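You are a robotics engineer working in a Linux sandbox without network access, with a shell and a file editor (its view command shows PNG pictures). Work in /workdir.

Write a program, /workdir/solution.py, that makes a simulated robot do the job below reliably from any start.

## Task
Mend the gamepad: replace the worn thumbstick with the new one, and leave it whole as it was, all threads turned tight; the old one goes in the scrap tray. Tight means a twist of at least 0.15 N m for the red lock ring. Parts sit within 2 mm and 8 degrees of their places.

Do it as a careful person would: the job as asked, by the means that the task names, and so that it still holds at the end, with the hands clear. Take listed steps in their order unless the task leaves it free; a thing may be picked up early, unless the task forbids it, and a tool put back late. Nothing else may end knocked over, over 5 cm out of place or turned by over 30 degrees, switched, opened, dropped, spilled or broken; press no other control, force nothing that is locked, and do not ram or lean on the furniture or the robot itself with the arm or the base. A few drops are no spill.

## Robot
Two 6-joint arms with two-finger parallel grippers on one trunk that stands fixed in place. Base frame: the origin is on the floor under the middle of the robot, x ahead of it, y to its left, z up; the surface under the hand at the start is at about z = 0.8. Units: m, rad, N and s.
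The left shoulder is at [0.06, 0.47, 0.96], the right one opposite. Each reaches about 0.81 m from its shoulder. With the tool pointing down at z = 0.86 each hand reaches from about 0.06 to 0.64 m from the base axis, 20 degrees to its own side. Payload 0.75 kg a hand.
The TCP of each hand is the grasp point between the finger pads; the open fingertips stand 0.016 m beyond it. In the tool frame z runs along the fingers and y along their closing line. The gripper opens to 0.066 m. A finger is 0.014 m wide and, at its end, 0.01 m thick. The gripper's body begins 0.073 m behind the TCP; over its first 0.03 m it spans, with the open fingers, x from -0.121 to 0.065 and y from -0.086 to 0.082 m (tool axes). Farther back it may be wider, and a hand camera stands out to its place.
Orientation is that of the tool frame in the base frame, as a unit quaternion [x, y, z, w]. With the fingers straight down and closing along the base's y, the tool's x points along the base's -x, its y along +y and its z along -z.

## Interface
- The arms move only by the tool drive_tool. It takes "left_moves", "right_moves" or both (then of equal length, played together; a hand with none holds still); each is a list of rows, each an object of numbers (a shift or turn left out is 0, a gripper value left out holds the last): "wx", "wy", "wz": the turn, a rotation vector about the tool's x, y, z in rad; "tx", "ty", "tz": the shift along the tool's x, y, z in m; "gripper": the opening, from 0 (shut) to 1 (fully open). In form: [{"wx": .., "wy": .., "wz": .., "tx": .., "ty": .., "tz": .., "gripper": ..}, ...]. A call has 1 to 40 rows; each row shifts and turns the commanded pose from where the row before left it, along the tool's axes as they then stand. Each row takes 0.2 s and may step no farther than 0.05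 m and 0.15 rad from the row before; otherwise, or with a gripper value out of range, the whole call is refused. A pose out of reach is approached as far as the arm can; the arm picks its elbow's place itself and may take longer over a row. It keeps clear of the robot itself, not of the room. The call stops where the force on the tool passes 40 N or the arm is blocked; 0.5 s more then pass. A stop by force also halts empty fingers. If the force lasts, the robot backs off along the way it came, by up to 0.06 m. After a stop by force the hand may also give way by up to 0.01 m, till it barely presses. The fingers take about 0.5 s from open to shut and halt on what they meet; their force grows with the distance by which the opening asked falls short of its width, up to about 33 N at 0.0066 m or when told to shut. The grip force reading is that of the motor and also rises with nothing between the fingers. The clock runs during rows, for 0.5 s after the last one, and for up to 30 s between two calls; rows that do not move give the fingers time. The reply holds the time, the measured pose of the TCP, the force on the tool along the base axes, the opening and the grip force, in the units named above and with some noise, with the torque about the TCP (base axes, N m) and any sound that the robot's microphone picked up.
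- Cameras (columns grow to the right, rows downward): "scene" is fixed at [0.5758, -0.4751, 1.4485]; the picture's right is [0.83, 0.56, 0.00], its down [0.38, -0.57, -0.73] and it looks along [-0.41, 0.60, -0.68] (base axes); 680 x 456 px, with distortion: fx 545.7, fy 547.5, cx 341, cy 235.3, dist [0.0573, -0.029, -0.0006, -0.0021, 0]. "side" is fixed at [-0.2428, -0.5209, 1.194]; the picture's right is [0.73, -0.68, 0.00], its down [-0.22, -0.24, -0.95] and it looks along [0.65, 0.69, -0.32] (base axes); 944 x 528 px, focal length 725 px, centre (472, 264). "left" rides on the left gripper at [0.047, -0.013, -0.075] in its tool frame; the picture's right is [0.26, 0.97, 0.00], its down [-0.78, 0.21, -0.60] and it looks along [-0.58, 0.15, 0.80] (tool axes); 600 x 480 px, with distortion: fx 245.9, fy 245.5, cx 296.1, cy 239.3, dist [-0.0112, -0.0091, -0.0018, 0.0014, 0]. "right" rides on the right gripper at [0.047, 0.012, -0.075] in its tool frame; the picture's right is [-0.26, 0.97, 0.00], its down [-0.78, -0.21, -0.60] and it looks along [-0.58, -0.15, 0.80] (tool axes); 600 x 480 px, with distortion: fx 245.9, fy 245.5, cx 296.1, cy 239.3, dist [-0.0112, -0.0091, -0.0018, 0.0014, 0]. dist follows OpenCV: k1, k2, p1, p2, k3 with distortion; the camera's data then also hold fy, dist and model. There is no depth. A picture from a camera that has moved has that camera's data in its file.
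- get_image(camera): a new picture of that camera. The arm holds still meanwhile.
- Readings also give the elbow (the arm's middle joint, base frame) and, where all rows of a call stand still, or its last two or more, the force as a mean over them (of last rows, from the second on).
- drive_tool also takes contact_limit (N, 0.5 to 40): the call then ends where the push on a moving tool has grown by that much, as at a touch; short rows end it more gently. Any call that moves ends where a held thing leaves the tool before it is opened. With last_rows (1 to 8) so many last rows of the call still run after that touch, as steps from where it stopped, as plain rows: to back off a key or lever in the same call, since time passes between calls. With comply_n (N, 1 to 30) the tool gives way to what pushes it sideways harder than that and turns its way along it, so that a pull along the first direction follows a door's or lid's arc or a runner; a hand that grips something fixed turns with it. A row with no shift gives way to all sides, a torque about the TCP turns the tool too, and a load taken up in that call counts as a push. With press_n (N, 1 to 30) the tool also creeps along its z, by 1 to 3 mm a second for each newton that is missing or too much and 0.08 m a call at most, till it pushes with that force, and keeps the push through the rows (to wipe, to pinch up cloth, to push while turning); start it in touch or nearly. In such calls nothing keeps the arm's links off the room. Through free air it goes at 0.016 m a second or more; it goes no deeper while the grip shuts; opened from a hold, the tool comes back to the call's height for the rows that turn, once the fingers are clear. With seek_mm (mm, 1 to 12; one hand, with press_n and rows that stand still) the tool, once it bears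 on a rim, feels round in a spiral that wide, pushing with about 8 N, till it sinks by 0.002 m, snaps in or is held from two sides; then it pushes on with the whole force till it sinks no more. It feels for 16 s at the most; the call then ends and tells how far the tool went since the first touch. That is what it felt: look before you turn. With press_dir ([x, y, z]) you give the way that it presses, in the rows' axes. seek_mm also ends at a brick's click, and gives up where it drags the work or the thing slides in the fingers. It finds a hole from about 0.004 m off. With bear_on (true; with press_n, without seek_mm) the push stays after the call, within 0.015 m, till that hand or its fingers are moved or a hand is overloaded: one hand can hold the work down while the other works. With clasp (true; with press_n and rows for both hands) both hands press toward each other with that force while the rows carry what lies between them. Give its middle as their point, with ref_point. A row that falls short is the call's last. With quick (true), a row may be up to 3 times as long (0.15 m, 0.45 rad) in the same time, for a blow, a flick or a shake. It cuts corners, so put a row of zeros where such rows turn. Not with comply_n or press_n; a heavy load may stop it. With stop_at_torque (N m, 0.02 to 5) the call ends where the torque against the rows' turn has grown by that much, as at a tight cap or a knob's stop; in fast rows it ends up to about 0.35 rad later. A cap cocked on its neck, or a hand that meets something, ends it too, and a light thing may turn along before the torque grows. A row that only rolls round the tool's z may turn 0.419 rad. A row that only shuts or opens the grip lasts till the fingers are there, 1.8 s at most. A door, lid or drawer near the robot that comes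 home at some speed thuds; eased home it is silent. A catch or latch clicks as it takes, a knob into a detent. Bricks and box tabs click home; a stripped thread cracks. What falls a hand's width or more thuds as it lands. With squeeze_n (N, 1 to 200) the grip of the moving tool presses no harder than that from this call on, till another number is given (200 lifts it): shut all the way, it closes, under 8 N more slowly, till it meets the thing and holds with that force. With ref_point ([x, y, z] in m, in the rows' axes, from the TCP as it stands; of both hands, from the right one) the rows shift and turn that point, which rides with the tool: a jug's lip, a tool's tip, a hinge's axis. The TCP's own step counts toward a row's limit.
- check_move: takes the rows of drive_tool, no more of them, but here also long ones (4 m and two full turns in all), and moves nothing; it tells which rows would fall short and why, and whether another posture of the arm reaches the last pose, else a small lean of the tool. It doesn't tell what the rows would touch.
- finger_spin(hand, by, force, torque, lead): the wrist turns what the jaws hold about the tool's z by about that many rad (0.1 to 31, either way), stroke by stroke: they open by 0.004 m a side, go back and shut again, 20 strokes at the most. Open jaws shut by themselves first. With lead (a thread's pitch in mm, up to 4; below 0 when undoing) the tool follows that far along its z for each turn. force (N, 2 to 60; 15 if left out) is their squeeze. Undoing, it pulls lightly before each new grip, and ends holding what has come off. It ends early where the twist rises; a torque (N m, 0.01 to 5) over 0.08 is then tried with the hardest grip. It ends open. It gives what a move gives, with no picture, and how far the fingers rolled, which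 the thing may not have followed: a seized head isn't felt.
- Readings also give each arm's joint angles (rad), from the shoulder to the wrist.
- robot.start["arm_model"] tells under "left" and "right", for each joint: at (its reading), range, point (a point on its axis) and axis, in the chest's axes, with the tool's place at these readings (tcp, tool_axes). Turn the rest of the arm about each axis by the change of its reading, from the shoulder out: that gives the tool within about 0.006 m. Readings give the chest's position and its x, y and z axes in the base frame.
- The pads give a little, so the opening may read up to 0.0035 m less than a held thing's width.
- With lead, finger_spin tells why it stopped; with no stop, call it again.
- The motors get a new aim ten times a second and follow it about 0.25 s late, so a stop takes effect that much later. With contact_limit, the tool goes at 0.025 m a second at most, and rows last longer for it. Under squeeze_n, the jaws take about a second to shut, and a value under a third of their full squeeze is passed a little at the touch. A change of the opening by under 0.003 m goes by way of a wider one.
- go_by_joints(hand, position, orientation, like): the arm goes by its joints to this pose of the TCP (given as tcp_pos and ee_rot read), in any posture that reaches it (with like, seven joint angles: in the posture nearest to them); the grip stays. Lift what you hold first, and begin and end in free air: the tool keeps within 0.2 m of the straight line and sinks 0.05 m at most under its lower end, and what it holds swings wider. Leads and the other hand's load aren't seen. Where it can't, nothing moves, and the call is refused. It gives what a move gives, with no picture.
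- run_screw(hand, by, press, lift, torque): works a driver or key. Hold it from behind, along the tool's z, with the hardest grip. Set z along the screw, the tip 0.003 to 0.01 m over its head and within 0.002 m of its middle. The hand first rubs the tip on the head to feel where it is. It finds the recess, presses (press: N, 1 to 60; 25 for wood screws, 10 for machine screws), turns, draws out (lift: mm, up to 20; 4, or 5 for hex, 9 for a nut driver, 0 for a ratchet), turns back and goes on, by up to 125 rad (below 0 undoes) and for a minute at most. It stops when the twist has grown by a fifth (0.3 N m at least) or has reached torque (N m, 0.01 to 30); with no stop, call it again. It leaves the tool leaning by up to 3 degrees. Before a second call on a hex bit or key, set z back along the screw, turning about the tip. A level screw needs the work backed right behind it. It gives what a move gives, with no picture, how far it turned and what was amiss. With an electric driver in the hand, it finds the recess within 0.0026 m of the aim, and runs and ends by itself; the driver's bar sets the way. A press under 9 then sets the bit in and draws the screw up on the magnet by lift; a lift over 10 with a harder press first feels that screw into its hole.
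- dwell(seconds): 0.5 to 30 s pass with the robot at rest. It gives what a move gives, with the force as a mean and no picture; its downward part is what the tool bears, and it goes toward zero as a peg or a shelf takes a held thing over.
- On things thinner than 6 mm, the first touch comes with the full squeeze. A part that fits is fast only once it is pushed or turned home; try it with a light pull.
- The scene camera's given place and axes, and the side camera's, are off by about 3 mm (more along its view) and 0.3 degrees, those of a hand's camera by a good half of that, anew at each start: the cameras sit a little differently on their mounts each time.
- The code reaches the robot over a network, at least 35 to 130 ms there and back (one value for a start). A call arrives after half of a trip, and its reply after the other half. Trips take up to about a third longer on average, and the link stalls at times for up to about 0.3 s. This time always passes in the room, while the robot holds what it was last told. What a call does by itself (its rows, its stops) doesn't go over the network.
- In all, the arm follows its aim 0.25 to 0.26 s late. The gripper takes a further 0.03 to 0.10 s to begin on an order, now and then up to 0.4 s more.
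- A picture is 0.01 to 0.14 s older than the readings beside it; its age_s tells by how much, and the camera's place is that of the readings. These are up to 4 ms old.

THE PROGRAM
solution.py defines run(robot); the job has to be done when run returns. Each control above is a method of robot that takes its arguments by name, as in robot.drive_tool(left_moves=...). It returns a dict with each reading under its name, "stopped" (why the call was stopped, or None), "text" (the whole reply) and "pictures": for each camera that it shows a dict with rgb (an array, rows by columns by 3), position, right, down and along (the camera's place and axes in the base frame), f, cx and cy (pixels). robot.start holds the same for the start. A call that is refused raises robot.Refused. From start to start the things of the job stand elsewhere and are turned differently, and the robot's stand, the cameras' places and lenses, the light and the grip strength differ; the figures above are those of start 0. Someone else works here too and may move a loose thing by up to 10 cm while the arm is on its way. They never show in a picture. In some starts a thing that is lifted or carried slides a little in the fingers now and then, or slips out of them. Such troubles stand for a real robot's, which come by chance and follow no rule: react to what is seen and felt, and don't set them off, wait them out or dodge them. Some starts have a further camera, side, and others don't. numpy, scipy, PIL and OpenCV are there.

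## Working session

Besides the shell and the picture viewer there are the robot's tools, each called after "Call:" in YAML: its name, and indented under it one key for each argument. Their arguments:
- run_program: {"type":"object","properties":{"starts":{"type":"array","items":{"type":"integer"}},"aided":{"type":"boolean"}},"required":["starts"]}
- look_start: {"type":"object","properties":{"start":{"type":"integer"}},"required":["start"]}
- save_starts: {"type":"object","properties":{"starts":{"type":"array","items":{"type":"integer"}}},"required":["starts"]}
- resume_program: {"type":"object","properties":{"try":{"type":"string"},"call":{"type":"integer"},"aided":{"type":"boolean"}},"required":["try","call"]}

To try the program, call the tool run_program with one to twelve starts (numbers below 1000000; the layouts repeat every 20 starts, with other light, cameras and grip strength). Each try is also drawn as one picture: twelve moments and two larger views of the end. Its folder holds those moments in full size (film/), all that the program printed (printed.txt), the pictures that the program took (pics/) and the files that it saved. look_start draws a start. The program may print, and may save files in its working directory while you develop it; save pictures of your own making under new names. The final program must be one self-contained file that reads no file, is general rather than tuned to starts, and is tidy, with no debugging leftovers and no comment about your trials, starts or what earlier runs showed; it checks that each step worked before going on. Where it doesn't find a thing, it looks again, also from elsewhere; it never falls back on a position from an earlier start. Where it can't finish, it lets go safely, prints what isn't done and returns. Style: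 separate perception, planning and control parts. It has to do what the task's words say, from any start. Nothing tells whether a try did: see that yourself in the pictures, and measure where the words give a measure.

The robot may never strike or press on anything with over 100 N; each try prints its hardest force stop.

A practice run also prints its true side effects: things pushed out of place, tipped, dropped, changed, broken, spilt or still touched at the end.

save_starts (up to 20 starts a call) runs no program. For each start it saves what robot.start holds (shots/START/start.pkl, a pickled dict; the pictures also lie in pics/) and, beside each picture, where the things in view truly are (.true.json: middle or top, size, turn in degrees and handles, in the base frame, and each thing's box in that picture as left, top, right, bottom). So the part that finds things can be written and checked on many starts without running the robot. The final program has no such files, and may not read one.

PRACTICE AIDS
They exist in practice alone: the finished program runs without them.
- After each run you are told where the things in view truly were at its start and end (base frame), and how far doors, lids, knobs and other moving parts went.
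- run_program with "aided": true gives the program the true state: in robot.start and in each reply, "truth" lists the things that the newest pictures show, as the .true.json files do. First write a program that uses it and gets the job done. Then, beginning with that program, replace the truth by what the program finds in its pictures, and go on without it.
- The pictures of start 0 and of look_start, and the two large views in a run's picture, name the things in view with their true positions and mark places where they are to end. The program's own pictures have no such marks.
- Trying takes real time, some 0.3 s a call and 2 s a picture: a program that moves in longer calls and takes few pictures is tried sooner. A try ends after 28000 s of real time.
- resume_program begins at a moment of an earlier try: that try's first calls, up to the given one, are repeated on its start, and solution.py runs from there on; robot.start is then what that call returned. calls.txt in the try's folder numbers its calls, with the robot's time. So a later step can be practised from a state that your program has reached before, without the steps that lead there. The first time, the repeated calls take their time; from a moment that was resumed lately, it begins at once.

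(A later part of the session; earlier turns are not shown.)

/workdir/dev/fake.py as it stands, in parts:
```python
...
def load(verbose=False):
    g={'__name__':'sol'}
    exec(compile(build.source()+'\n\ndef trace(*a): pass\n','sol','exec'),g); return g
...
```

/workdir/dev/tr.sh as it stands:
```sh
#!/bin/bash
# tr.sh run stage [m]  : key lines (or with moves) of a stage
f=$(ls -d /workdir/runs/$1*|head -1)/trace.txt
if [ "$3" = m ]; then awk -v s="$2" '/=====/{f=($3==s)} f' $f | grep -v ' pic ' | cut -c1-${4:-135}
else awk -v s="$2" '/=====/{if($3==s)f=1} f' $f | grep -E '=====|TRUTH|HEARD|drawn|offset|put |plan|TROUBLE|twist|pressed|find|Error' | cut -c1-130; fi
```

```bash
cd /workdir && cat src/g_skills.py
```

```text
# ======================================================================================
# Skills: what the hands can do, guided by their cameras
# ======================================================================================

# How a thing is brought down: the heights over its place at which it enters something narrow, how
# closely it is lined up there, the height it is steered to, and the one under which it has arrived.
Descent = namedtuple("Descent", "gates within aim arrived")
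ONTO_TABLE = Descent((7.0,), 2.0, -7.0, 7.0)
HOVER = 2.7
DITHER = np.vstack([np.zeros((2, 3)), place(turn(Z, 2 * circle(5)), (0.9, 0, 0))])
CAP_GRIPS, BODY_GRIPS = stick_grips(True), stick_grips(False)
COVER_GRIPS, RING_GRIPS = upright_grips([np.pi / 2, -np.pi / 2], 4.5), upright_grips(circle(12), 3.0)
STROKE = 96 * DEG         # as far as the fingers can go round the ring without meeting the trackball's retainer
RING_SPARE = 8.0
THREAD_TURNS = 2.1
TIGHT = 0.27              # N m, with a margin over what is asked


class Skills:
    def __init__(self, bench):
        self.bench, self.rig, self.pad, self.ring = bench, bench.rig, bench.pad, bench.ring
        self.wound, self.resisting = THREAD_TURNS, False      # the ring's turns on its thread, and whether it ran up

    @property
    def worker(self):
        """The arm that does what needs an upright hand over the thumbstick's well."""
        return self.bench.nearest(place(self.pad.pose, (*WELL, 0)))

    def grips(self, thing):
        for_stick = CAP_GRIPS if self.bench.rests_at_seat(thing) else BODY_GRIPS
        return {self.bench.cover: COVER_GRIPS, self.ring: RING_GRIPS}.get(thing, for_stick)

    # ---- picking up

    def plan(self, thing, places, costs, surcharges):
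        """The arm and the number of the grip that best suit both where a thing is and the places it may go to.

        surcharges holds for each arm a further cost of its grips.
        """
        grips, offers = self.grips(thing), []
        self.bench.furnish(thing)
        takes, puts = thing.pose @ grips.poses, raised(places, 3)[:, None] @ grips.poses
        options = np.stack([np.broadcast_to(takes, puts.shape), puts], 2).reshape(-1, 2, 4, 4)
        for arm, surcharge in surcharges.items():
            totals = grips.costs + surcharge + (costs * np.ones(len(places)))[:, None]
            offers.append((*arm.cheapest(options, totals.ravel(), thing.width + SPARE, -2, alone=True), arm))
        cost, number, arm = min(offers, key=lambda offer: offer[0])
        self.bench.furnish()
        if number is None:
            raise Awkward(f"no hand can take the {thing.name} to its place")
        trace("note", "plan", thing.name, arm.side, cost, options[number, 0], options[number, 1])
        return arm, number % len(grips.poses)

    def take_hold(self, arm, thing, pose, spare=SPARE):
        """Brings the open fingers down to a pose about a thing, looking twice on the way, and shuts them."""
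        watched, grip = self.pad if self.bench.rests_at_seat(thing) else thing, inv(thing.pose) @ pose
        arm.set_opening(FULL_OPENING if watched is thing else thing.width + spare)
        arm.travel(arm.above(pose, 35))
        self.bench.sight(arm, watched)
        arm.settle(raised(thing.pose @ grip, 22), 1.5)
        self.bench.sight(arm, watched)
        pose = thing.pose @ grip
        arm.set_opening(thing.width + spare)
        arm.settle(raised(pose, 12), 1.0)
        if not arm.steer(pose) and arm.miss(pose)[Z] < -2:
            raise Trouble(f"something is in the way of the fingers at the {thing.name}")
        self.close_on(arm, thing, pose)

    @staticmethod
    def close_on(arm, thing, pose):
        """Shuts the fingers at a pose; the thing gives way along their closing line."""
        arm.settle(pose, 0.8, 2)
        arm.grip(thing)
        arm.held[Y, 3] -= place(arm.held, thing.middle)[Y]
        trace("truth", thing.name)

    def fetch(self, thing, places, costs):
        """The arm that holds a thing, after picking it up if need be."""
        arm = self.rig.holder(thing)
        if arm is None:
            arm, number = self.plan(thing, places, costs, dict.fromkeys(self.rig.arms, 0.0))
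            self.rig.other(arm).park()
            self.take_hold(arm, thing, thing.pose @ self.grips(thing).poses[number])
            self.bench.furnish()
            arm.line(raised(arm.pose, 20), pace=3)
            arm.rise()
        return arm

    def draw_out(self, arm, clear):
        """Lifts the held part off its seat, and on until it is so high; tells whether it left the gamepad behind."""
        part, start, pad_at_rest = arm.thing, arm.pose, self.pad.pose

        def measure():
            self.bench.sight(arm, self.pad)
            trace("note", "drawn", self.bench.offset(part)[1], "pad lifted", (self.pad.pose - pad_at_rest)[Z, 3])
            return self.bench.offset(part)[1], (self.pad.pose - pad_at_rest)[Z, 3] > 2.5

        def over_seat(level):
            return frame(place(self.pad.pose @ part.seat, level * UP), part.pose[:3, :3]) @ inv(arm.held)

        part.pose = arm.pose @ arm.held
        loosened = raised(start, np.clip(7.5 - self.bench.offset(part)[1], 2, 7))
        for pull in (1, 10):
            arm.line(loosened, force=pull, pace=2)
            height, pad_lifted = measure()
            if height > 5.5 or pad_lifted:
                break
        for _ in range(4):
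            if 5 < height < clear - 2 and not pad_lifted:
                arm.settle(over_seat(height), 0.6, 2)
                arm.steer(over_seat(clear), way=1)
                height, pad_lifted = measure()
        if height < clear - 2 or pad_lifted:
            arm.line(start, force=0, pace=2)
            self.pad.pose = pad_at_rest
            return False
        self.bench.furnish()
        return True

    def help_for(self, puller, part, stances):
        """For each grip on a part, the costs of the stances in which the other hand could hold the gamepad down."""
        helper, takes, poses = self.rig.other(puller), part.pose @ self.grips(part).poses, self.pad.pose @ stances
        costs = helper.effort(poses) / 2
        within = np.isfinite(costs)
        table = np.full((len(takes), len(poses)), np.inf)
        if within.any():
            costs[within] += helper.tightness(helper.linkage.solve(poses[within]), 0, -4, alone=True)
            for row, take in zip(table, takes):
                if np.isfinite(puller.effort(take)):
                    row[within] = costs[within] + crowding(take, part.width + SPARE, poses[within])
        return table

    def hold_down(self, arm, stance):
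        """Leans on the gamepad's shell with the shut fingers."""
        trace("note", "hold", arm.side, stance)
        arm.set_opening(FULL_OPENING)
        arm.travel(arm.above(self.pad.pose @ stance))
        self.bench.sight(arm, self.pad)
        arm.set_opening(0)
        arm.press(self.pad.pose @ stance, 12)

    def pull_off(self, part, hold_points, places, costs, clear):
        """One hand holds the gamepad down while the other pulls a part out of it."""
        self.bench.furnish()
        stances = holding_stances(hold_points)
        helps = {arm: self.help_for(arm, part, stances) for arm in self.rig.arms}
        puller, number = self.plan(part, places, costs, {arm: table.min(1) for arm, table in helps.items()})
        helper = self.rig.other(puller)
        puller.park()
        self.hold_down(helper, stances[helps[puller][number].argmin()])
        try:
            self.take_hold(puller, part, part.pose @ self.grips(part).poses[number])
            if not self.draw_out(puller, clear):
                puller.release()
                raise Trouble(f"the {part.name} did not come free")
        finally:
            helper.line(raised(backed(helper.pose, 12), 8), pace=4)
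            helper.line(raised(backed(helper.pose, 50), 10))
            helper.park()
        puller.rise()

    # ---- putting down

    def line_up(self, arm, goal, gate, within, watched):
        """Hovers over a gate, looking and correcting until the held thing would pass it."""
        for _ in range(5):
            arm.settle(frame(HOVER * arm.arc) @ goal(gate), within, pace=6)
            self.bench.sight(arm, *watched)
            trace("note", "aside", arm.aside(goal(gate)), arm.miss(goal(gate))[Z])
            if norm(arm.aside(goal(gate))) < 1.2 * within:
                break
        trace("truth", arm.thing.name)

    def put(self, arm, base, places, costs, descent):
        """Brings the held thing down at the best of some places, given on a base or else on the table."""
        watched, shift, height = [base] if base else [], np.zeros(3), np.inf

        def goal(level):
            return frame(shift + level * UP) @ (base.pose if base else np.eye(4)) @ places @ inv(arm.held)

        self.bench.sight(arm)
        self.bench.furnish()
        places = places[arm.choose(goal(descent.arrived), costs, arm.opening + SPARE, -2)]
        arm.travel(arm.above(goal(0), descent.gates[0] + 13))
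        self.bench.sight(arm, *watched)
        for shift in DITHER:
            for gate, below in zip(descent.gates, [gate + HOVER for gate in descent.gates[1:]] + [descent.aim]):
                if gate < height + 3:
                    self.line_up(arm, goal, gate, descent.within, watched)
                    if not arm.steer(frame(-2 * arm.arc) @ goal(gate), by_shoulder=True):
                        break
                if not arm.steer(goal(below)):
                    break
            self.bench.sight(arm, *watched)
            height = -arm.miss(goal(0))[Z]
            trace("note", "put", arm.thing.name, "height", height, arm.miss(goal(0)))
            trace("truth", arm.thing.name)
            if height < descent.arrived:
                return
        raise Awkward(f"the {arm.thing.name} stuck {height:.0f} mm over its place")

    @staticmethod
    def let_go(arm, lift=22):
        arm.release()
        arm.line(raised(arm.pose, lift), pace=6)

    def table_places(self, thing):
        """Free places on the table, with costs that tell how well the thing could get from there to its seat."""
        self.bench.furnish(thing)
        places, costs = self.rig.room.free_places(thing)
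        grips, seats = self.grips(thing).poses, raised(self.pad.pose @ thing.seat, 7) @ turn(Z, circle(4))
        best = np.argsort(costs)[:20000 // len(grips)]
        places, costs = places[best], costs[best]
        costs += np.min([arm.effort(places[:, None] @ grips) + arm.effort(seats[:, None] @ grips).min(0)
                         for arm in self.rig.arms], (0, 2)) / 2
        if len(thing.rests) > 1:
            costs += slant(places) < 0.1
        return places, costs

    def set_aside(self, thing):
        """Lays a thing on a free part of the table."""
        places, costs = self.table_places(thing)
        arm = self.fetch(thing, places, costs)
        self.put(arm, None, places, costs, ONTO_TABLE)
        self.let_go(arm)
        self.bench.sight(arm, thing)
        self.bench.furnish()
        trace("truth", thing.name)
        arm.rise()

    def set_in(self, part, spins, descent):
        """Brings a part down on its seat, turned by one of spins(held), and lets go of it there."""
        try:
            arm = self.fetch(part, raised(self.pad.pose @ part.seat @ turn(Z, spins(np.eye(4))), descent.arrived - 3), 0.0)
            self.put(arm, self.pad, part.seat @ turn(Z, spins(arm.held)), 0.0, descent)
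        except Awkward:
            for arm in self.rig.arms:
                arm.rise()
            self.set_aside(part)
            raise
        self.let_go(arm, 28)
        self.inspect(arm, part)
        arm.rise()
        if not self.bench.rests_at_seat(part):
            raise Trouble(f"the {part.name} did not stay on its seat")

    def inspect(self, arm, part):
        self.bench.sight(arm, self.pad, part)
        trace("note", "offset", *self.bench.offset(part))
        trace("truth", part.name)

    def push_home(self, part, point, force):
        """Presses on a point of a part with the shut fingers; returns the part's height over its seat."""
        arm = self.worker
        self.rig.other(arm).park()
        stances = turn(Z, heading(self.pad.pose) + np.array([1, -1]) * np.pi / 2) @ DOWN @ frame(-FINGERTIP)
        stance = stances[arm.choose(frame(place(part.pose, point) + 25 * UP) @ stances, 0.0, 0)]
        arm.set_opening(FULL_OPENING)
        arm.travel(arm.above(frame(place(part.pose, point)) @ stance, 20))
        self.inspect(arm, part)
        arm.set_opening(0)
        arm.press(frame(place(part.pose, point)) @ stance, force)
        part.pose = raised(part.pose, place(arm.pose, FINGERTIP)[Z] - place(part.pose, point)[Z])
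        trace("note", "pressed", *self.bench.offset(part))
        arm.line(raised(arm.pose, 20))
        arm.set_opening(FULL_OPENING)
        self.inspect(arm, part)
        arm.rise()
        return self.bench.offset(part)[1]

    # ---- turning

    def turning_grip(self, part, spins, tip_height, angle):
        """Of some upright grips over a part's seat, the one from which the wrist has most room to turn by an angle."""
        poses = self.pad.pose @ part.seat @ upright_grips(spins, tip_height).poses
        return poses[abs(self.worker.wrist_at(poses) + angle / 2).argmin()]

    def quarter_turn(self, stick):
        """Turns a stick that stands in the well by its cap, till its next side faces the way that this one should."""
        arm = self.worker
        angle = np.pi / 2 + wrapped(heading(inv(self.pad.pose) @ stick.pose), np.pi / 2)
        self.rig.other(arm).park()
        self.take_hold(arm, stick, self.turning_grip(stick, circle(4), self.bench.offset(stick)[1] + 30, angle))
        arm.roll(angle)
        self.let_go(arm, 25)
        self.inspect(arm, stick)
        arm.rise()

    def grip_ring(self, angle):
        """Takes hold of the seated ring where a stroke by an angle begins."""
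        def start():
            return self.turning_grip(self.ring, np.array([np.pi, -np.pi]) / 2 + angle / 2, 3.5, angle)

        arm = self.worker
        if norm((start() - arm.pose)[:3, 3]) > 8:
            self.rig.other(arm).park()
            self.take_hold(arm, self.ring, start(), RING_SPARE)
        else:
            arm.roll(arm.wrist_at(start()) - arm.wrist)
            self.inspect(arm, self.ring)
            self.close_on(arm, self.ring, start())
        return arm

    def unscrew(self):
        """Undoes the ring until it must be free, then tries after each stroke whether it lifts off."""
        self.wound, self.resisting = np.clip(self.wound, 0, THREAD_TURNS), False
        while self.wound > -1.5:
            arm = self.grip_ring(-STROKE)
            self.wound -= STROKE / TURN
            free = self.wound < -0.35
            arm.roll(-STROKE, force=2.0 * free)
            if free and self.draw_out(arm, 23):
                return arm.rise()
            arm.release(RING_SPARE)
        raise Trouble("the lock ring does not come off")

    def screw_on(self):
        """Turns the ring clockwise until it resists, then tries its twist with a fresh grip.

        Tells whether it is tight and home: a ring that resists before it has had its turns is cocked.
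        """
        arm, tight = self.worker, False
        while not tight and self.wound < THREAD_TURNS + 2.2:
            start = self.grip_ring(STROKE).wrist
            if self.resisting:
                tight = self.resisting = arm.wring(TIGHT)
            else:
                self.resisting = not arm.rolls_freely(STROKE, -3.0)
            self.wound += (arm.wrist - start) / TURN
            trace("note", "wound", self.wound)
            trace("truth", self.ring.name)
            arm.release(RING_SPARE)
        arm.line(raised(arm.pose, 20), pace=6)
        self.inspect(arm, self.ring)
        arm.rise()
        return tight and self.wound > THREAD_TURNS - 0.3 and self.bench.offset(self.ring)[1] < 1.5
```

Call:
run_program:
  starts: [0,17,3,14]
  aided: true

```text
start 0: the program ran to its end; ended at 932 s after 630 calls; force stops 0; side effects: none; picture: runs/035_start0/film.png
truly, at the start (base frame, m): new thumbstick middle [0.384, 0.216, 0.82], turned 3.0 degrees; red lock ring middle [0.363, 0.121, 0.835], turned -90.0 degrees; black oval cover middle [0.363, 0.095, 0.837], turned -90.0 degrees; worn thumbstick middle [0.363, 0.121, 0.836], turned -90.0 degrees; pad scrap top [0.332, -0.153, 0.804], turned -90.0 degrees; spare part block middle [0.325, -0.057, 0.806], turned -90.0 degrees; scrap tray middle [0.332, -0.153, 0.811], turned -90.0 degrees; white gamepad middle [0.367, 0.095, 0.826], turned -90.0 degrees; repair card middle [0.444, -0.117, 0.85], turned -97.0 degrees; white trackball middle [0.47, 0.285, 0.818], turned -114.0 degrees; blue parts tray middle [0.47, 0.285, 0.808], turned -114.0 degrees; kitchen scale tare button middle [0.564, 0.335, 0.819], slid to -0.0 (shut 0.0, open 0.002); grey resin ball cup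 middle [0.67, 0.22, 0.806], turned -90.0 degrees; steel parts dish middle [0.6, -0.13, 0.821], turned -90.0 degrees; kitchen scale middle [0.65, 0.39, 0.809], turned -90.0 degrees; cell tester key middle [0.688, 0.092, 0.818], slid to -0.0 (shut 0.0, open 0.002)
truly, at the end (base frame, m): new thumbstick middle [0.362, 0.122, 0.836], turned -87.0 degrees; red lock ring middle [0.362, 0.122, 0.835], turned 174.0 degrees; black oval cover middle [0.362, 0.096, 0.837], turned -88.0 degrees; worn thumbstick middle [0.334, -0.142, 0.814], turned 91.0 degrees; pad scrap top [0.332, -0.152, 0.804], turned -90.0 degrees; white trackball middle [0.47, 0.285, 0.818], turned -114.0 degrees; scrap tray middle [0.332, -0.152, 0.811], turned -90.0 degrees; blue parts tray middle [0.47, 0.285, 0.808], turned -114.0 degrees; white gamepad middle [0.366, 0.096, 0.826], turned -89.0 degrees; repair card middle [0.444, -0.117, 0.85], turned -97.0 degrees; kitchen scale tare button middle [0.564, 0.335, 0.819], slid to -0.0 (shut 0.0, open 0.002); spare part block middle [0.325, -0.057, 0.806], turned -90.0 degrees
truly, parts that move: kitchen scale tare button slides from 0 (shut) to 2 (open) mm: -0 at the start, -0 to -0 on the way, -0 at the end; cell tester key slides from 0 (shut) to 2 (open) mm: -0 at the start, -0 to -0 on the way, -0 at the end; sprung contact slides from 0 (shut) to 5 (open) mm: -0 at the start, -0 to -0 on the way, -0 at the end
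The gamepad is mended.
calls 630 pics 94 real 1534 cpu 148 sim 932.1

start 17: the program ran to its end; ended at 862 s after 586 calls; force stops 0; side effects: none; picture: runs/035_start17/film.png
truly, at the start (base frame, m): new thumbstick middle [0.415, -0.062, 0.82], turned 47.0 degrees; red lock ring middle [0.313, 0.021, 0.835], turned -90.0 degrees; black oval cover middle [0.313, -0.005, 0.837], turned -90.0 degrees; worn thumbstick middle [0.313, 0.021, 0.836], turned -90.0 degrees; pad scrap top [0.282, -0.253, 0.804], turned -90.0 degrees; white trackball middle [0.353, 0.219, 0.818], turned -110.0 degrees; white gamepad middle [0.317, -0.005, 0.826], turned -90.0 degrees; blue parts tray middle [0.353, 0.219, 0.808], turned -110.0 degrees; repair card middle [0.404, -0.214, 0.85], turned -93.0 degrees; spare part block middle [0.275, -0.157, 0.806], turned -90.0 degrees; scrap tray middle [0.282, -0.253, 0.811], turned -90.0 degrees; kitchen scale tare button middle [0.514, 0.235, 0.819], slid to -0.0 (shut 0.0, open 0.002); steel parts dish middle [0.55, -0.23, 0.821], turned -90.0 degrees; grey resin ball cup middle [0.62, 0.12, 0.806], turned -90.0 degrees; kitchen scale middle [0.6, 0.29, 0.809], turned -90.0 degrees; cell tester key middle [0.638, -0.008, 0.818], slid to -0.0 (shut 0.0, open 0.002)
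truly, at the end (base frame, m): new thumbstick middle [0.314, 0.021, 0.836], turned 88.0 degrees; red lock ring middle [0.314, 0.021, 0.835], turned 155.0 degrees; black oval cover middle [0.313, -0.005, 0.837], turned -92.0 degrees; worn thumbstick middle [0.284, -0.239, 0.814], turned 94.0 degrees; pad scrap top [0.282, -0.252, 0.804], turned -90.0 degrees; scrap tray middle [0.282, -0.252, 0.811], turned -90.0 degrees; white trackball middle [0.353, 0.219, 0.818], turned -110.0 degrees; repair card middle [0.404, -0.214, 0.85], turned -93.0 degrees; blue parts tray middle [0.353, 0.219, 0.808], turned -110.0 degrees; spare part block middle [0.275, -0.157, 0.806], turned -90.0 degrees; gamepad back shell middle [0.525, 0.537, 0.821], turned -90.0 degrees; kitchen scale tare button middle [0.514, 0.235, 0.819], slid to -0.0 (shut 0.0, open 0.002); left rear paddle middle [0.525, 0.577, 0.83], slid to -0.0 (shut 0.0, open 0.001); steel parts dish middle [0.55, -0.23, 0.821], turned -90.0 degrees
truly, parts that move: kitchen scale tare button slides from 0 (shut) to 2 (open) mm: -0 at the start, -0 to -0 on the way, -0 at the end; cell tester key slides from 0 (shut) to 2 (open) mm: -0 at the start, -0 to -0 on the way, -0 at the end; left rear paddle slides from 0 (shut) to 1 (open) mm: -0 at the start, -0 to -0 on the way, -0 at the end; sprung contact slides from 0 (shut) to 5 (open) mm: -0 at the start, -0 to -0 on the way, -0 at the end
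The gamepad is mended.
calls 586 pics 86 real 1449 cpu 153 sim 861.7

start 3: the program ran to its end; ended at 842 s after 576 calls; force stops 0; side effects: none; picture: runs/035_start3/film.png
truly, at the start (base frame, m): new thumbstick middle [0.387, 0.081, 0.82], turned 93.0 degrees; red lock ring middle [0.413, 0.221, 0.835], turned -90.0 degrees; black oval cover middle [0.413, 0.195, 0.837], turned -90.0 degrees; worn thumbstick middle [0.413, 0.221, 0.836], turned -90.0 degrees; pad scrap top [0.382, -0.053, 0.804], turned -90.0 degrees; spare part block middle [0.375, 0.043, 0.806], turned -90.0 degrees; scrap tray middle [0.382, -0.053, 0.811], turned -90.0 degrees; repair card middle [0.499, -0.013, 0.85], turned -92.0 degrees; white gamepad middle [0.417, 0.195, 0.826], turned -90.0 degrees; white trackball middle [0.52, 0.374, 0.818], turned -118.0 degrees; blue parts tray middle [0.52, 0.374, 0.808], turned -118.0 degrees; steel parts dish middle [0.65, -0.03, 0.821], turned -90.0 degrees; kitchen scale tare button middle [0.614, 0.435, 0.819], slid to -0.0 (shut 0.0, open 0.002)
truly, at the end (base frame, m): new thumbstick middle [0.413, 0.221, 0.836], turned 91.0 degrees; red lock ring middle [0.413, 0.221, 0.835], turned 93.0 degrees; black oval cover middle [0.413, 0.195, 0.837], turned -88.0 degrees; worn thumbstick middle [0.389, -0.054, 0.814], turned -171.0 degrees; pad scrap top [0.383, -0.054, 0.804], turned -90.0 degrees; white gamepad middle [0.417, 0.194, 0.826], turned -89.0 degrees; white trackball middle [0.52, 0.374, 0.818], turned -118.0 degrees; blue parts tray middle [0.52, 0.374, 0.808], turned -118.0 degrees; kitchen scale tare button middle [0.614, 0.435, 0.819], slid to -0.0 (shut 0.0, open 0.002)
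truly, parts that move: kitchen scale tare button slides from 0 (shut) to 2 (open) mm: -0 at the start, -0 to -0 on the way, -0 at the end; cell tester key slides from 0 (shut) to 2 (open) mm: -0 at the start, -0 to -0 on the way, -0 at the end; sprung contact slides from 0 (shut) to 5 (open) mm: -0 at the start, -0 to -0 on the way, -0 at the end; top drawer slides from 0 (shut) to 315 (open) mm: 0 at the start, 0 to 0 on the way, 0 at the end
The gamepad is mended.
calls 576 pics 88 real 1414 cpu 138 sim 842.4

start 14: the program ran to its end; ended at 835 s after 582 calls; force stops 0; side effects: none; picture: runs/035_start14/film.png
truly, at the start (base frame, m): new thumbstick middle [0.267, 0.079, 0.82], turned 32.0 degrees; red lock ring middle [0.363, 0.221, 0.835], turned -90.0 degrees; black oval cover middle [0.363, 0.195, 0.837], turned -90.0 degrees; worn thumbstick middle [0.363, 0.221, 0.836], turned -90.0 degrees; pad scrap top [0.332, -0.053, 0.804], turned -90.0 degrees; spare part block middle [0.325, 0.043, 0.806], turned -90.0 degrees; scrap tray middle [0.332, -0.053, 0.811], turned -90.0 degrees; repair card middle [0.452, -0.012, 0.85], turned -91.0 degrees; white trackball middle [0.383, 0.401, 0.818], turned -115.0 degrees; blue parts tray middle [0.383, 0.401, 0.808], turned -115.0 degrees; white gamepad middle [0.367, 0.195, 0.826], turned -90.0 degrees; kitchen scale tare button middle [0.564, 0.435, 0.819], slid to -0.0 (shut 0.0, open 0.002); steel parts dish middle [0.6, -0.03, 0.821], turned -90.0 degrees; grey resin ball cup middle [0.67, 0.32, 0.806], turned -90.0 degrees; kitchen scale middle [0.65, 0.49, 0.809], turned -90.0 degrees; cell tester key middle [0.688, 0.192, 0.818], slid to -0.0 (shut 0.0, open 0.002)
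truly, at the end (base frame, m): new thumbstick middle [0.364, 0.22, 0.836], turned 88.0 degrees; red lock ring middle [0.364, 0.221, 0.835], turned 98.0 degrees; black oval cover middle [0.362, 0.195, 0.837], turned -93.0 degrees; worn thumbstick middle [0.323, -0.065, 0.814], turned -43.0 degrees; pad scrap top [0.333, -0.056, 0.804], turned -90.0 degrees; white trackball middle [0.383, 0.401, 0.818], turned -115.0 degrees; blue parts tray middle [0.383, 0.401, 0.808], turned -115.0 degrees; white gamepad middle [0.366, 0.194, 0.826], turned -93.0 degrees; spare part block middle [0.325, 0.043, 0.806], turned -90.0 degrees; scrap tray middle [0.333, -0.056, 0.811], turned -90.0 degrees
truly, parts that move: kitchen scale tare button slides from 0 (shut) to 2 (open) mm: -0 at the start, -0 to -0 on the way, -0 at the end; cell tester key slides from 0 (shut) to 2 (open) mm: -0 at the start, -0 to -0 on the way, -0 at the end; sprung contact slides from 0 (shut) to 5 (open) mm: -0 at the start, -0 to -0 on the way, -0 at the end; second drawer slides from 0 (shut) to 315 (open) mm: 0 at the start, 0 to 0 on the way, 0 at the end
The gamepad is mended.
calls 582 pics 89 real 1364 cpu 129 sim 835.0
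```

```bash
cd /workdir && sed -i 's/|find|Error/|find|Error|aside|wound|tray area/' dev/tr.sh && dev/tr.sh 035_start17 remove_cover | grep -v find | cut -c1-110
```

```text
18 ===== remove_cover
18 plan cover left 3.71 [ 0.   0.  51.6] h-90.0 s180.0 [126.   90.   23.5] h-90.0 s180.0
54 TRUTH cover [ 0. -1. 37.] 0.00 0
55 HEARD pop
56 drawn 7.74 pad lifted -0.10
66 drawn 18.30 pad lifted 0.18
75 aside [1.3 0.3 0. ] -4.13
75 TRUTH cover [125.  90.  15.] 0.00 0
86 put cover height 5.20 [-0.4  3.4 -5.2]
86 TRUTH cover [127.  87.   9.] 0.00 2
90 TRUTH cover [124.  85.   6.] 1.00 0
91 ===== remove_ring
110 TRUTH lock ring [ 0. 26. 36.] 0.00 0
115 offset 0.30 -0.14 0.01
115 TRUTH lock ring [ 0. 26. 36.] 95.00 0
118 TRUTH lock ring [-1. 27. 36.] 96.00 0
123 offset 0.29 0.26 0.01
123 TRUTH lock ring [-1. 26. 36.] 191.00 0
130 TRUTH lock ring [-1. 26. 36.] 191.00 0
135 offset 0.28 0.62 0.00
135 TRUTH lock ring [-1. 26. 37.] -74.00 0
141 TRUTH lock ring [-1. 26. 37.] -73.00 0
146 offset 0.27 1.13 0.00
146 TRUTH lock ring [-1. 26. 37.] 23.00 0
149 TRUTH lock ring [-1. 26. 37.] 23.00 0
154 offset 0.25 1.47 0.00
154 TRUTH lock ring [ 0. 26. 37.] 118.00 0
156 TRUTH lock ring [ 1. 25. 38.] 118.00 0
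161 offset 0.25 1.97 0.00
161 TRUTH lock ring [ 1. 25. 38.] 214.00 0
162 TRUTH lock ring [ 0. 25. 38.] 214.00 0
167 offset 0.27 2.34 0.01
167 TRUTH lock ring [ 0. 26. 38.] -50.00 0
170 TRUTH lock ring [ 0. 26. 38.] -50.00 0
175 offset 0.54 2.60 0.01
175 TRUTH lock ring [ 0. 25. 38.] 46.00 0
176 TRUTH lock ring [ 1. 25. 38.] 46.00 0
181 offset 0.57 2.53 0.01
181 TRUTH lock ring [ 1. 25. 38.] 142.00 0
185 TRUTH lock ring [ 1. 25. 39.] 142.00 0
188 drawn 9.59 pad lifted 2.35
197 drawn 27.21 pad lifted 0.06
203 aside [ 1.2 -0.   0. ] -4.36
203 TRUTH lock ring [-31. 148.  15.] -89.00 2
220 put lock ring height 0.62 [-0.7  1.1 -0.6]
220 TRUTH lock ring [-30. 148.   5.] -89.00 1
224 TRUTH lock ring [-30. 148.   4.] -89.00 0
225 ===== scrap_worn_stick
225 plan worn thumbstick right 2.22 [ 0.7 25.2 61.1] h-90.2 s149.9 [ -29.8 -249.2   51.7] h-89.9 s149.9
263 TRUTH worn thumbstick [ 0. 27. 36.] -1.00 1
265 drawn 1.16 pad lifted 0.34
266 HEARD pop
267 drawn 25.32 pad lifted -1.20
276 aside [-0.1 -1.3  0. ] -2.19
276 TRUTH worn thumbstick [ -30. -246.   35.] -1.00 19
292 put worn thumbstick height 1.98 [-1.2  0.8 -2. ]
292 TRUTH worn thumbstick [ -30. -246.   25.] -3.00 22
298 tray area 326
298 ===== plug_in_new_stick
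298 plan new thumbstick right 0.30 [ 96.7 -51.9  31.9] h-42.5 s165.5 [-8.3 26.2 53.9] h-0.3 s164.8
316 TRUTH new thumbstick [101. -58.  20.] 137.00 0
329 aside [-0.6  0.1  0. ] -3.32
329 TRUTH new thumbstick [ 0. 28. 52.] 180.00 1
341 put new thumbstick height 4.41 [ 0.1  0.2 -4.4]
341 TRUTH new thumbstick [ 0. 27. 41.] 180.00 0
345 offset 0.36 7.56 0.02
345 TRUTH new thumbstick [ 0. 27. 41.] 180.00 0
351 offset 0.48 4.93 0.02
351 TRUTH new thumbstick [ 0. 27. 41.] 180.00 0
362 HEARD snap
362 pressed 0.48 -0.47 0.02
365 offset 0.57 0.53 0.02
365 TRUTH new thumbstick [ 0. 28. 36.] 180.00 0
366 ===== screw_ring_tight
366 plan lock ring left 0.07 [-28.9 148.4  18.8] h126.2 s177.9 [ 0.9 27.7 54.7] h120.4 s179.8
380 TRUTH lock ring [-30. 148.   4.] -89.00 0
393 aside [-0.5  0.5  0. ] -2.46
393 TRUTH lock ring [ 1. 26. 57.] 237.00 0
400 aside [-0.2 -0.3  0. ] -3.76
400 TRUTH lock ring [ 1. 27. 44.] 239.00 1
410 put lock ring height 5.76 [-0.5  1.5 -5.8]
410 TRUTH lock ring [ 1. 26. 41.] 239.00 1
419 aside [-0.1  0.6  0. ] -2.55
419 TRUTH lock ring [ 1. 26. 43.] 239.00 2
430 put lock ring height 2.66 [-0.   0.3 -2.7]
430 TRUTH lock ring [ 0. 26. 38.] 239.00 0
434 offset 0.44 2.63 0.02
434 TRUTH lock ring [ 0. 26. 38.] 239.00 0
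448 TRUTH lock ring [ 1. 26. 38.] 239.00 0
449 wound 0.27
449 TRUTH lock ring [ 1. 26. 38.] 143.00 0
453 offset 0.41 2.22 0.00
453 TRUTH lock ring [ 1. 26. 38.] 143.00 0
456 TRUTH lock ring [ 1. 26. 38.] 143.00 0
457 wound 0.53
457 TRUTH lock ring [ 1. 26. 38.] 48.00 0
461 offset 0.37 1.89 0.01
461 TRUTH lock ring [ 1. 26. 38.] 48.00 0
463 TRUTH lock ring [ 1. 25. 38.] 48.00 0
464 wound 0.80
464 TRUTH lock ring [ 1. 26. 37.] -48.00 0
468 offset 0.36 1.40 0.00
468 TRUTH lock ring [ 1. 26. 37.] -48.00 0
471 TRUTH lock ring [ 1. 26. 37.] -48.00 0
472 wound 1.06
472 TRUTH lock ring [ 1. 26. 37.] 216.00 0
476 offset 0.43 0.88 0.00
476 TRUTH lock ring [ 1. 26. 37.] 216.00 0
478 TRUTH lock ring [ 0. 26. 37.] 216.00 0
479 wound 1.33
479 TRUTH lock ring [ 0. 26. 36.] 120.00 0
483 offset 0.41 0.56 0.00
483 TRUTH lock ring [ 0. 26. 36.] 120.00 0
485 TRUTH lock ring [ 1. 26. 36.] 120.00 0
486 wound 1.60
486 TRUTH lock ring [ 1. 26. 36.] 25.00 0
490 offset 0.40 0.21 0.00
490 TRUTH lock ring [ 1. 26. 36.] 25.00 0
492 TRUTH lock ring [ 1. 26. 36.] 24.00 0
493 wound 1.86
493 TRUTH lock ring [ 1. 26. 36.] -72.00 0
497 offset 0.35 -0.29 0.00
497 TRUTH lock ring [ 1. 26. 36.] -72.00 0
499 TRUTH lock ring [ 1. 26. 36.] -72.00 0
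500 wound 1.98
500 TRUTH lock ring [ 1. 25. 36.] 247.00 0
504 offset 0.39 -0.54 0.00
504 TRUTH lock ring [ 1. 25. 35.] 248.00 0
507 TRUTH lock ring [ 1. 25. 35.] 247.00 0
508 twist 0.23
509 twist 0.37
509 wound 1.98
509 TRUTH lock ring [ 1. 26. 35.] 245.00 0
513 offset 0.43 -0.61 0.01
513 TRUTH lock ring [ 1. 26. 35.] 245.00 0
514 ===== press_cover_on
514 plan cover left 0.08 [124.7  84.5  22.5] h91.2 s179.9 [-0.1  0.5 56.7] h87.8 s179.2
533 TRUTH cover [124.  85.   6.] 1.00 0
542 aside [-0.1 -0.   0. ] -2.93
542 TRUTH cover [ 0. -1. 56.] -2.00 0
548 aside [-0.2  0.3  0. ] -1.80
548 TRUTH cover [ 0. -1. 47.] -2.00 1
553 HEARD snap
555 put cover height 0.40 [ 0.   0.2 -0.4]
555 TRUTH cover [ 0. -1. 38.] -2.00 1
559 offset 0.11 0.44 0.01
559 TRUTH cover [ 0.  0. 37.] -2.00 0
563 offset 0.13 0.38 0.01
563 TRUTH cover [ 0.  0. 37.] -2.00 0
579 pressed 0.13 -0.37 0.01
582 offset 0.09 0.30 0.01
582 TRUTH cover [ 0.  0. 37.] -2.00 0
583 ===== end
```

View /workdir/runs/035_start17/film.png

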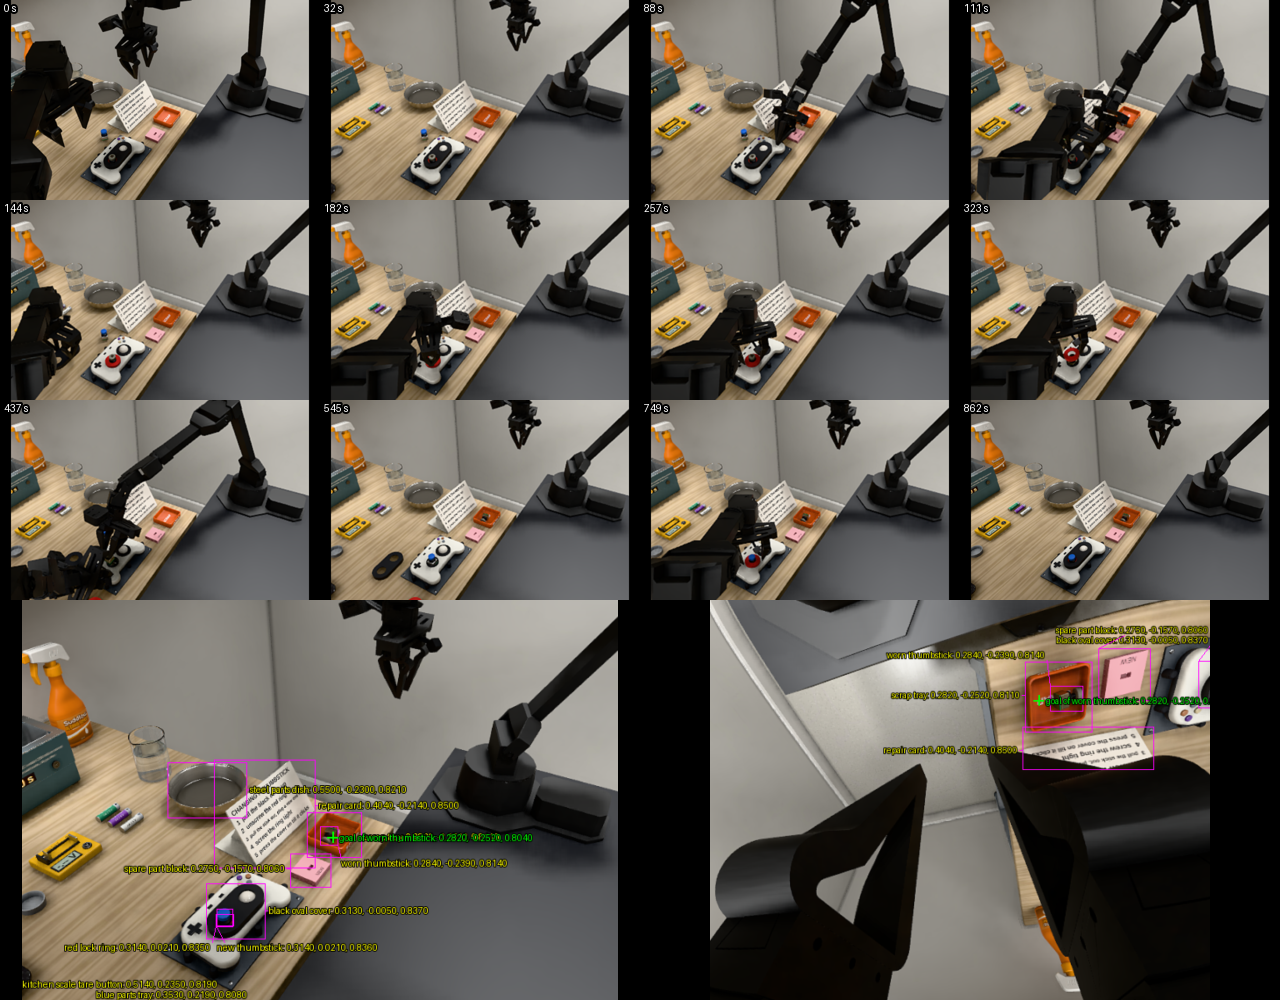

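```bash
cd /workdir && for s in 0 3 14; do echo "--- $s"; dev/tr.sh 035_start$s remove_cover | grep -E '=====|HEARD|drawn|put |TROUBLE|twist|pressed|tray area|aside|plan' | cut -c1-110; dev/tr.sh 035_start$s screw_ring_tight | grep -A1 wound | grep -v '^--' | tail -6; done; cat runs/035_start0/printed.txt
```

```text
--- 0
18 ===== remove_cover
18 plan cover left 2.47 [ 0.   0.  51.6] h-90.0 s180.0 [126.   42.   23.5] h-90.0 s180.0
51 HEARD pop
52 drawn 6.90 pad lifted -0.26
66 drawn 20.03 pad lifted -0.06
75 aside [0.6 1.2 0. ] -1.01
86 put cover height -0.44 [-0.2  0.8  0.4]
91 ===== remove_ring
177 drawn 12.54 pad lifted -0.33
183 drawn 22.82 pad lifted -0.04
189 aside [ 1.7 -1.3  0. ] -5.17
205 put lock ring height -0.11 [-0.7  0.9  0.1]
210 ===== scrap_worn_stick
210 plan worn thumbstick right 2.66 [-0.9 19.8 56.9] h91.9 s149.8 [ -27.9 -255.7   47.9] h90.3 s150.0
251 HEARD pop
252 drawn 8.43 pad lifted -1.29
266 drawn 30.42 pad lifted -1.34
275 aside [ 2.  -1.7  0. ] 0.65
287 put worn thumbstick height -1.01 [1.4 1.  1. ]
293 tray area 569
293 ===== plug_in_new_stick
293 plan new thumbstick left 0.07 [ 21.3 117.5  31.5] h92.9 s179.6 [-1.8 23.2 59. ] h91.4 s179.9
321 aside [-0.9 -0.7  0. ] -1.93
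324 aside [-0.1 -0.6  0. ] -2.72
334 put new thumbstick height 6.41 [-0.2 -0.1 -6.4]
354 pressed 0.89 5.49 0.02
387 HEARD snap
387 pressed 1.98 -0.55 0.12
391 ===== screw_ring_tight
391 plan lock ring left 0.09 [-28.8 161.3  18.4] h72.0 s178.3 [-0.9 27.1 54. ] h120.7 s179.9
415 aside [ 0.  -0.7  0. ] -3.33
431 aside [-1.2  0.8  0. ] -3.52
437 aside [ 0.1 -0.3  0. ] -3.06
446 put lock ring height 2.52 [ 0.1  0.3 -2.5]
530 twist 0.28
535 ===== press_cover_on
535 plan cover left 0.08 [126.4  41.5  19.4] h89.9 s179.4 [-0.2  0.3 56. ] h90.8 s179.5
575 aside [ 0.6 -1.1  0. ] -2.36
577 aside [ 0.1 -0.6  0. ] -2.81
584 aside [0.4 0.3 0. ] -1.78
594 put cover height 4.85 [-0.9  0.8 -4.8]
612 HEARD snap
612 pressed 1.57 -0.94 0.04
613 HEARD pop
622 HEARD snap
623 pressed 0.15 -0.30 0.00
627 ===== end
512 wound 1.86
512 TRUTH lock ring [ 1. 26. 36.] -57.00 0
519 wound 1.97
519 TRUTH lock ring [ 0. 26. 36.] 263.00 0
530 wound 1.97
530 TRUTH lock ring [ 0. 26. 35.] 263.00 0
--- 3
18 ===== remove_cover
18 plan cover left 4.43 [ 0.   0.  51.6] h-90.0 s180.0 [126.    6.   23.5] h-90.0 s180.0
53 HEARD pop
54 drawn 5.89 pad lifted 0.40
71 drawn 20.07 pad lifted 0.24
80 aside [1.6 0.2 0. ] -3.24
91 put cover height 0.25 [-0.   0.8 -0.2]
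96 ===== remove_ring
181 drawn 9.21 pad lifted 0.04
190 drawn 25.90 pad lifted 0.33
196 aside [ 1.8 -1.1  0. ] -4.48
209 put lock ring height -1.00 [-1.2  1.1  1. ]
214 ===== scrap_worn_stick
214 plan worn thumbstick left 4.78 [-0.8 34.  57.2] h-87.6 s150.0 [ -37.9 -245.5   47.3] h-30.1 s150.0
248 drawn 5.06 pad lifted -0.17
249 HEARD pop
250 drawn 17.05 pad lifted -0.06
256 drawn 18.93 pad lifted 0.16
262 drawn 21.01 pad lifted 0.34
278 aside [-2.1 -3.6  0. ] 4.02
281 aside [-0.7 -0.4  0. ] -4.58
290 put worn thumbstick height 5.19 [-0.3  0.4 -5.2]
298 tray area 685
298 ===== plug_in_new_stick
298 plan new thumbstick left 0.80 [ -26.5 -108.9   36. ] h99.9 s149.7 [-1.2 31.  61. ] h92.1 s149.9
322 aside [-0.7  0.7  0. ] -2.62
326 aside [0.2 0.2 0. ] -2.68
343 put new thumbstick height 4.80 [-0.5 -0.4 -4.8]
363 HEARD snap
363 pressed 1.16 0.21 0.05
367 ===== screw_ring_tight
367 plan lock ring left 0.05 [-16.8 148.3  17.8] h147.9 s177.9 [-0.2 26.5 54.3] h152.3 s179.7
394 aside [-0.3 -0.6  0. ] -3.31
408 aside [0.2 0.  0. ] -1.96
419 put lock ring height 2.14 [-0.   0.3 -2.1]
499 twist 0.26
500 twist 0.24
501 twist 0.28
506 ===== press_cover_on
506 plan cover left 0.16 [126.2   5.4  20.6] h-89.9 s179.8 [ 0.9  0.6 56.1] h-89.6 s179.2
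532 aside [-0.4  0.2  0. ] -3.47
541 aside [-0.   0.1  0. ] -3.17
553 put cover height 2.06 [-0.   0.6 -2.1]
568 HEARD snap
569 pressed 0.33 0.29 0.01
573 ===== end
485 wound 1.86
485 TRUTH lock ring [ 0. 27. 36.] 229.00 0
491 wound 1.98
491 TRUTH lock ring [-1. 26. 36.] 184.00 0
501 wound 1.99
501 TRUTH lock ring [ 0. 26. 38.] 181.00 0
--- 14
18 ===== remove_cover
18 plan cover left 5.14 [ 0.   0.  51.6] h-90.0 s180.0 [126.   30.   23.5] h-90.0 s180.0
50 HEARD pop
52 drawn 8.23 pad lifted -0.28
60 drawn 20.63 pad lifted -0.34
69 aside [0.6 0.9 0. ] -1.22
79 put cover height 0.52 [-0.6  1.8 -0.5]
84 ===== remove_ring
174 drawn 9.29 pad lifted 0.14
187 drawn 21.93 pad lifted 0.03
193 aside [ 2.6 -0.4  0. ] -4.18
195 aside [-0.5  0.3  0. ] -2.32
208 put lock ring height -1.62 [-1.  -0.7  1.6]
213 ===== scrap_worn_stick
213 plan worn thumbstick left 4.45 [ 1.1 26.4 60.6] h90.3 s149.9 [ -30.4 -248.9   51.2] h149.8 s150.0
253 HEARD pop
254 drawn 7.90 pad lifted -0.03
261 drawn 23.21 pad lifted -0.12
276 aside [ 0.5 -0.5  0. ] -0.85
285 put worn thumbstick height 1.36 [ 0.4 -5.2 -1.4]
292 tray area 375
292 ===== plug_in_new_stick
292 plan new thumbstick left 0.08 [ -93.9 -118.4   32.5] h122.4 s179.7 [ 3.2 25.1 58. ] h-179.7 s179.7
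323 aside [-0.8  0.8  0. ] -2.10
327 aside [0.8 0.3 0. ] -2.20
333 aside [-0.2 -0.6  0. ] -2.99
341 aside [0.6 0.6 0. ] -2.63
343 aside [-0.4 -0.2  0. ] -2.72
353 put new thumbstick height 4.17 [ 0.3  0.4 -4.2]
371 HEARD snap
371 pressed 1.83 -0.65 0.11
375 ===== screw_ring_tight
375 plan lock ring left 0.12 [115.3 126.3  17.4] h175.4 s178.5 [-0.8 25.9 54.4] h179.8 s179.4
407 aside [0.3 0.2 0. ] -2.69
419 aside [-0.5 -0.3  0. ] -1.83
427 put lock ring height 2.23 [ 0.   0.2 -2.2]
506 twist 0.13
507 twist 0.33
512 ===== press_cover_on
512 plan cover left 0.07 [127.6  27.6  20. ] h90.2 s179.4 [-0.2 -0.3 56.4] h87.4 s179.8
544 aside [-0.3 -0.6  0. ] -2.23
553 aside [0.4 0.  0. ] -3.48
561 put cover height 1.06 [ 0.3 -0.1 -1.1]
574 HEARD snap
575 pressed 0.41 -0.41 0.00
579 ===== end
489 wound 1.86
489 TRUTH lock ring [ 1. 26. 37.] 229.00 1
496 wound 1.97
496 TRUTH lock ring [ 1. 25. 36.] 189.00 1
507 wound 1.98
507 TRUTH lock ring [ 1. 26. 35.] 188.00 0
The gamepad is mended.
calls 630 pics 94 real 1534 cpu 148 sim 932.1
```

```bash
cd /workdir && cat dev/dv.py | head -60; python - <<'E'
import pickle,numpy as np
for s,(a,b) in {0:(513,531),17:(494,510),3:(486,502),14:(490,508)}.items():
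    L=pickle.load(open(f'runs/035_start{s}/log.pkl','rb'))
    print('--',s)
    for n in range(a,b):
        nm,kw,r=L[n]
        if 'left_torque' in r: print(n,len(kw.get('left_moves',[])),r['left_torque'],r['left_joint angles'][-1],round(r['left_opening']*1e3,1),r['left_tcp_pos'][2],r['stopped'] or '')
E
```

```text
import sys,pickle,glob,json,time
sys.path.insert(0,'/workdir/dev')
import prog
from prog import *
from vis import tile,save,truth
np.set_printoptions(precision=2, suppress=True, linewidth=190)
def start(i): return pickle.load(open(f'/workdir/shots/{i}/start.pkl','rb'))
def campose(p): return from_axes(p['position'],[p['right'],p['down'],p['along']])
def draw(view,solids,pose,others=(),sc=3,pad=20,gamma=.7,ground=WOOD):
    E=outline(view,solids,pose,others,ground)
    if len(E.points)<3: return view.rgb
    t,q=match(view,E,2); good=(norm(t-E.pixels,axis=1)<1)&(q>.5)
    lo=np.maximum(E.pixels.min(0).astype(int)-pad,0); hi=E.pixels.max(0).astype(int)+pad
    im=view.rgb[lo[1]:hi[1],lo[0]:hi[0]]; im=(255*(im/255.)**gamma).astype(np.uint8); im=cv2.resize(im,None,fx=sc,fy=sc,interpolation=cv2.INTER_CUBIC)
    for u,g in zip(E.pixels,good): cv2.circle(im,tuple(((u-lo+.5)*sc*8-4).astype(int)),8,(0,255,0) if g else (255,0,0),-1,cv2.LINE_AA,3)
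    return im
def replay(run,upto=10**9,stop=None,hook=None,quiet=True,src=None):
    """re-runs the current source on a logged try; returns its globals"""
    import build,io,contextlib
    g={'__name__':'sol'}
    code=(src or build.source())+'\n\n'+open('/workdir/dev/hooks.py').read().replace('#OPTIONS',f'REPLAY={run!r}; UPTO={upto}; OFFLINE=True; STOP={stop!r}')
    exec(compile(code,'sol','exec'),g); g['_HOOK']=hook
    buf=io.StringIO()
    with contextlib.redirect_stdout(buf if quiet else sys.stdout): g['run'](None)
    g['out']=buf.getvalue(); return g
-- 0
513 1 [-0.12, -0.17, -0.11] -1.597 43.6 0.853 
514 2 [0.01, -0.13, -0.03] -1.593 51.9 0.8531 
515 15 [0.05, 0.02, -0.05] 0.084 51.9 0.8537 
517 3 [-0.07, -0.18, -0.01] 0.082 51.9 0.8532 
518 2 [-0.02, -0.18, -0.03] 0.087 43.2 0.8533 
519 12 [-0.13, -0.33, -0.18] -0.602 43.2 0.853 stopped in row 7 (left hand): the torque grew by the amount asked; the commanded pose is now the measured one
520 1 [0.1, -0.06, -0.27] -0.6 43.2 0.8531 
521 2 [0.11, 0.17, 0.01] -0.569 51.4 0.8533 
522 8 [-0.06, -0.15, 0.02] 0.101 51.4 0.8528 
524 3 [-0.01, -0.09, -0.01] 0.169 51.4 0.853 
525 3 [-0.02, -0.07, -0.05] 0.169 51.4 0.853 
526 3 [0.07, -0.03, -0.05] 0.169 51.4 0.853 
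527 3 [0.18, 0.06, -0.06] 0.164 51.4 0.8531 
528 3 [0.2, 0.06, -0.05] 0.159 51.4 0.8531 
529 2 [0.28, 0.0, -0.07] 0.157 43.9 0.8531 
530 1 [0.25, -0.1, -0.01] 0.154 43.9 0.8531 
-- 17
494 1 [-0.41, -0.25, 0.0] -1.389 43.8 0.8485 
495 2 [-0.17, -0.09, -0.03] -1.389 52.0 0.8486 
496 14 [-0.12, -0.13, -0.02] 0.281 52.0 0.849 
498 3 [0.16, 0.1, 0.01] 0.281 52.0 0.8493 
499 2 [0.21, 0.12, -0.01] 0.281 44.1 0.8497 
500 12 [0.17, 0.08, -0.03] -0.429 44.1 0.8494 stopped in row 6 (left hand): the torque grew by the amount asked; the commanded pose is now the measured one
501 1 [0.2, 0.09, -0.02] -0.424 44.1 0.8496 
502 2 [0.15, 0.11, -0.04] -0.421 51.7 0.8499 
503 8 [0.18, 0.06, 0.02] 0.29 51.7 0.8483 
505 3 [0.09, 0.02, -0.01] 0.332 51.7 0.848 
506 3 [-0.16, -0.11, 0.02] 0.326 51.7 0.8482 
507 2 [0.23, 0.05, -0.01] 0.325 43.8 0.8481 
508 1 [0.3, 0.0, 0.19] 0.316 43.8 0.8481 
509 1 [0.17, -0.03, 0.27] 0.3 43.8 0.848 
-- 3
486 1 [-0.31, -0.14, -0.01] -1.841 43.4 0.8498 
487 2 [0.21, 0.14, -0.02] -1.841 50.9 0.8498 
488 14 [0.08, 0.22, 0.04] -0.169 50.9 0.85 
490 2 [0.13, 0.06, 0.0] -0.173 44.3 0.8501 
491 12 [0.01, 0.11, -0.23] -0.949 44.3 0.8501 stopped in row 7 (left hand): the torque grew by the amount asked; the commanded pose is now the measured one
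492 1 [0.23, 0.2, -0.12] -0.937 44.3 0.85 
493 2 [0.18, 0.13, -0.06] -0.934 52.2 0.8501 
494 8 [-0.09, 0.05, 0.03] -0.162 52.2 0.8505 
496 3 [0.01, 0.07, 0.0] -0.112 52.2 0.8508 
497 3 [0.19, 0.15, 0.02] -0.115 52.2 0.8509 
498 2 [-0.11, -0.21, -0.03] -0.115 43.7 0.851 
499 1 [-0.03, -0.24, -0.02] -0.12 43.7 0.8513 
500 1 [-0.04, -0.28, 0.0] -0.152 43.7 0.8522 
501 1 [-0.01, -0.22, 0.04] -0.178 43.7 0.853 
-- 14
490 1 [-0.18, -0.21, 0.0] -1.813 43.3 0.8533 
491 2 [-0.06, -0.14, 0.0] -1.813 51.5 0.8534 
492 14 [-0.14, -0.07, 0.04] -0.157 51.5 0.8532 
494 3 [-0.05, -0.19, 0.0] -0.148 51.5 0.8535 
495 2 [-0.09, -0.17, -0.01] -0.15 43.9 0.8536 
496 12 [0.14, 0.07, -0.13] -0.85 43.9 0.854 stopped in row 6 (left hand): the torque grew by the amount asked; the commanded pose is now the measured one
497 1 [-0.11, -0.28, 0.0] -0.848 43.9 0.854 
498 2 [0.15, 0.14, 0.0] -0.846 51.9 0.8538 
499 8 [0.07, 0.04, -0.04] -0.147 51.9 0.8522 
501 3 [0.16, 0.09, -0.05] -0.12 51.9 0.8512 
502 3 [0.13, 0.12, -0.01] -0.126 51.9 0.8558 
503 3 [0.14, 0.11, -0.05] -0.126 51.9 0.8546 
504 3 [0.16, 0.09, -0.06] -0.126 51.9 0.854 
505 2 [0.1, -0.03, -0.07] -0.126 43.6 0.8539 
506 1 [0.06, -0.19, 0.06] -0.143 43.6 0.8539 
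507 1 [0.26, -0.13, 0.18] -0.154 43.6 0.8539 
```

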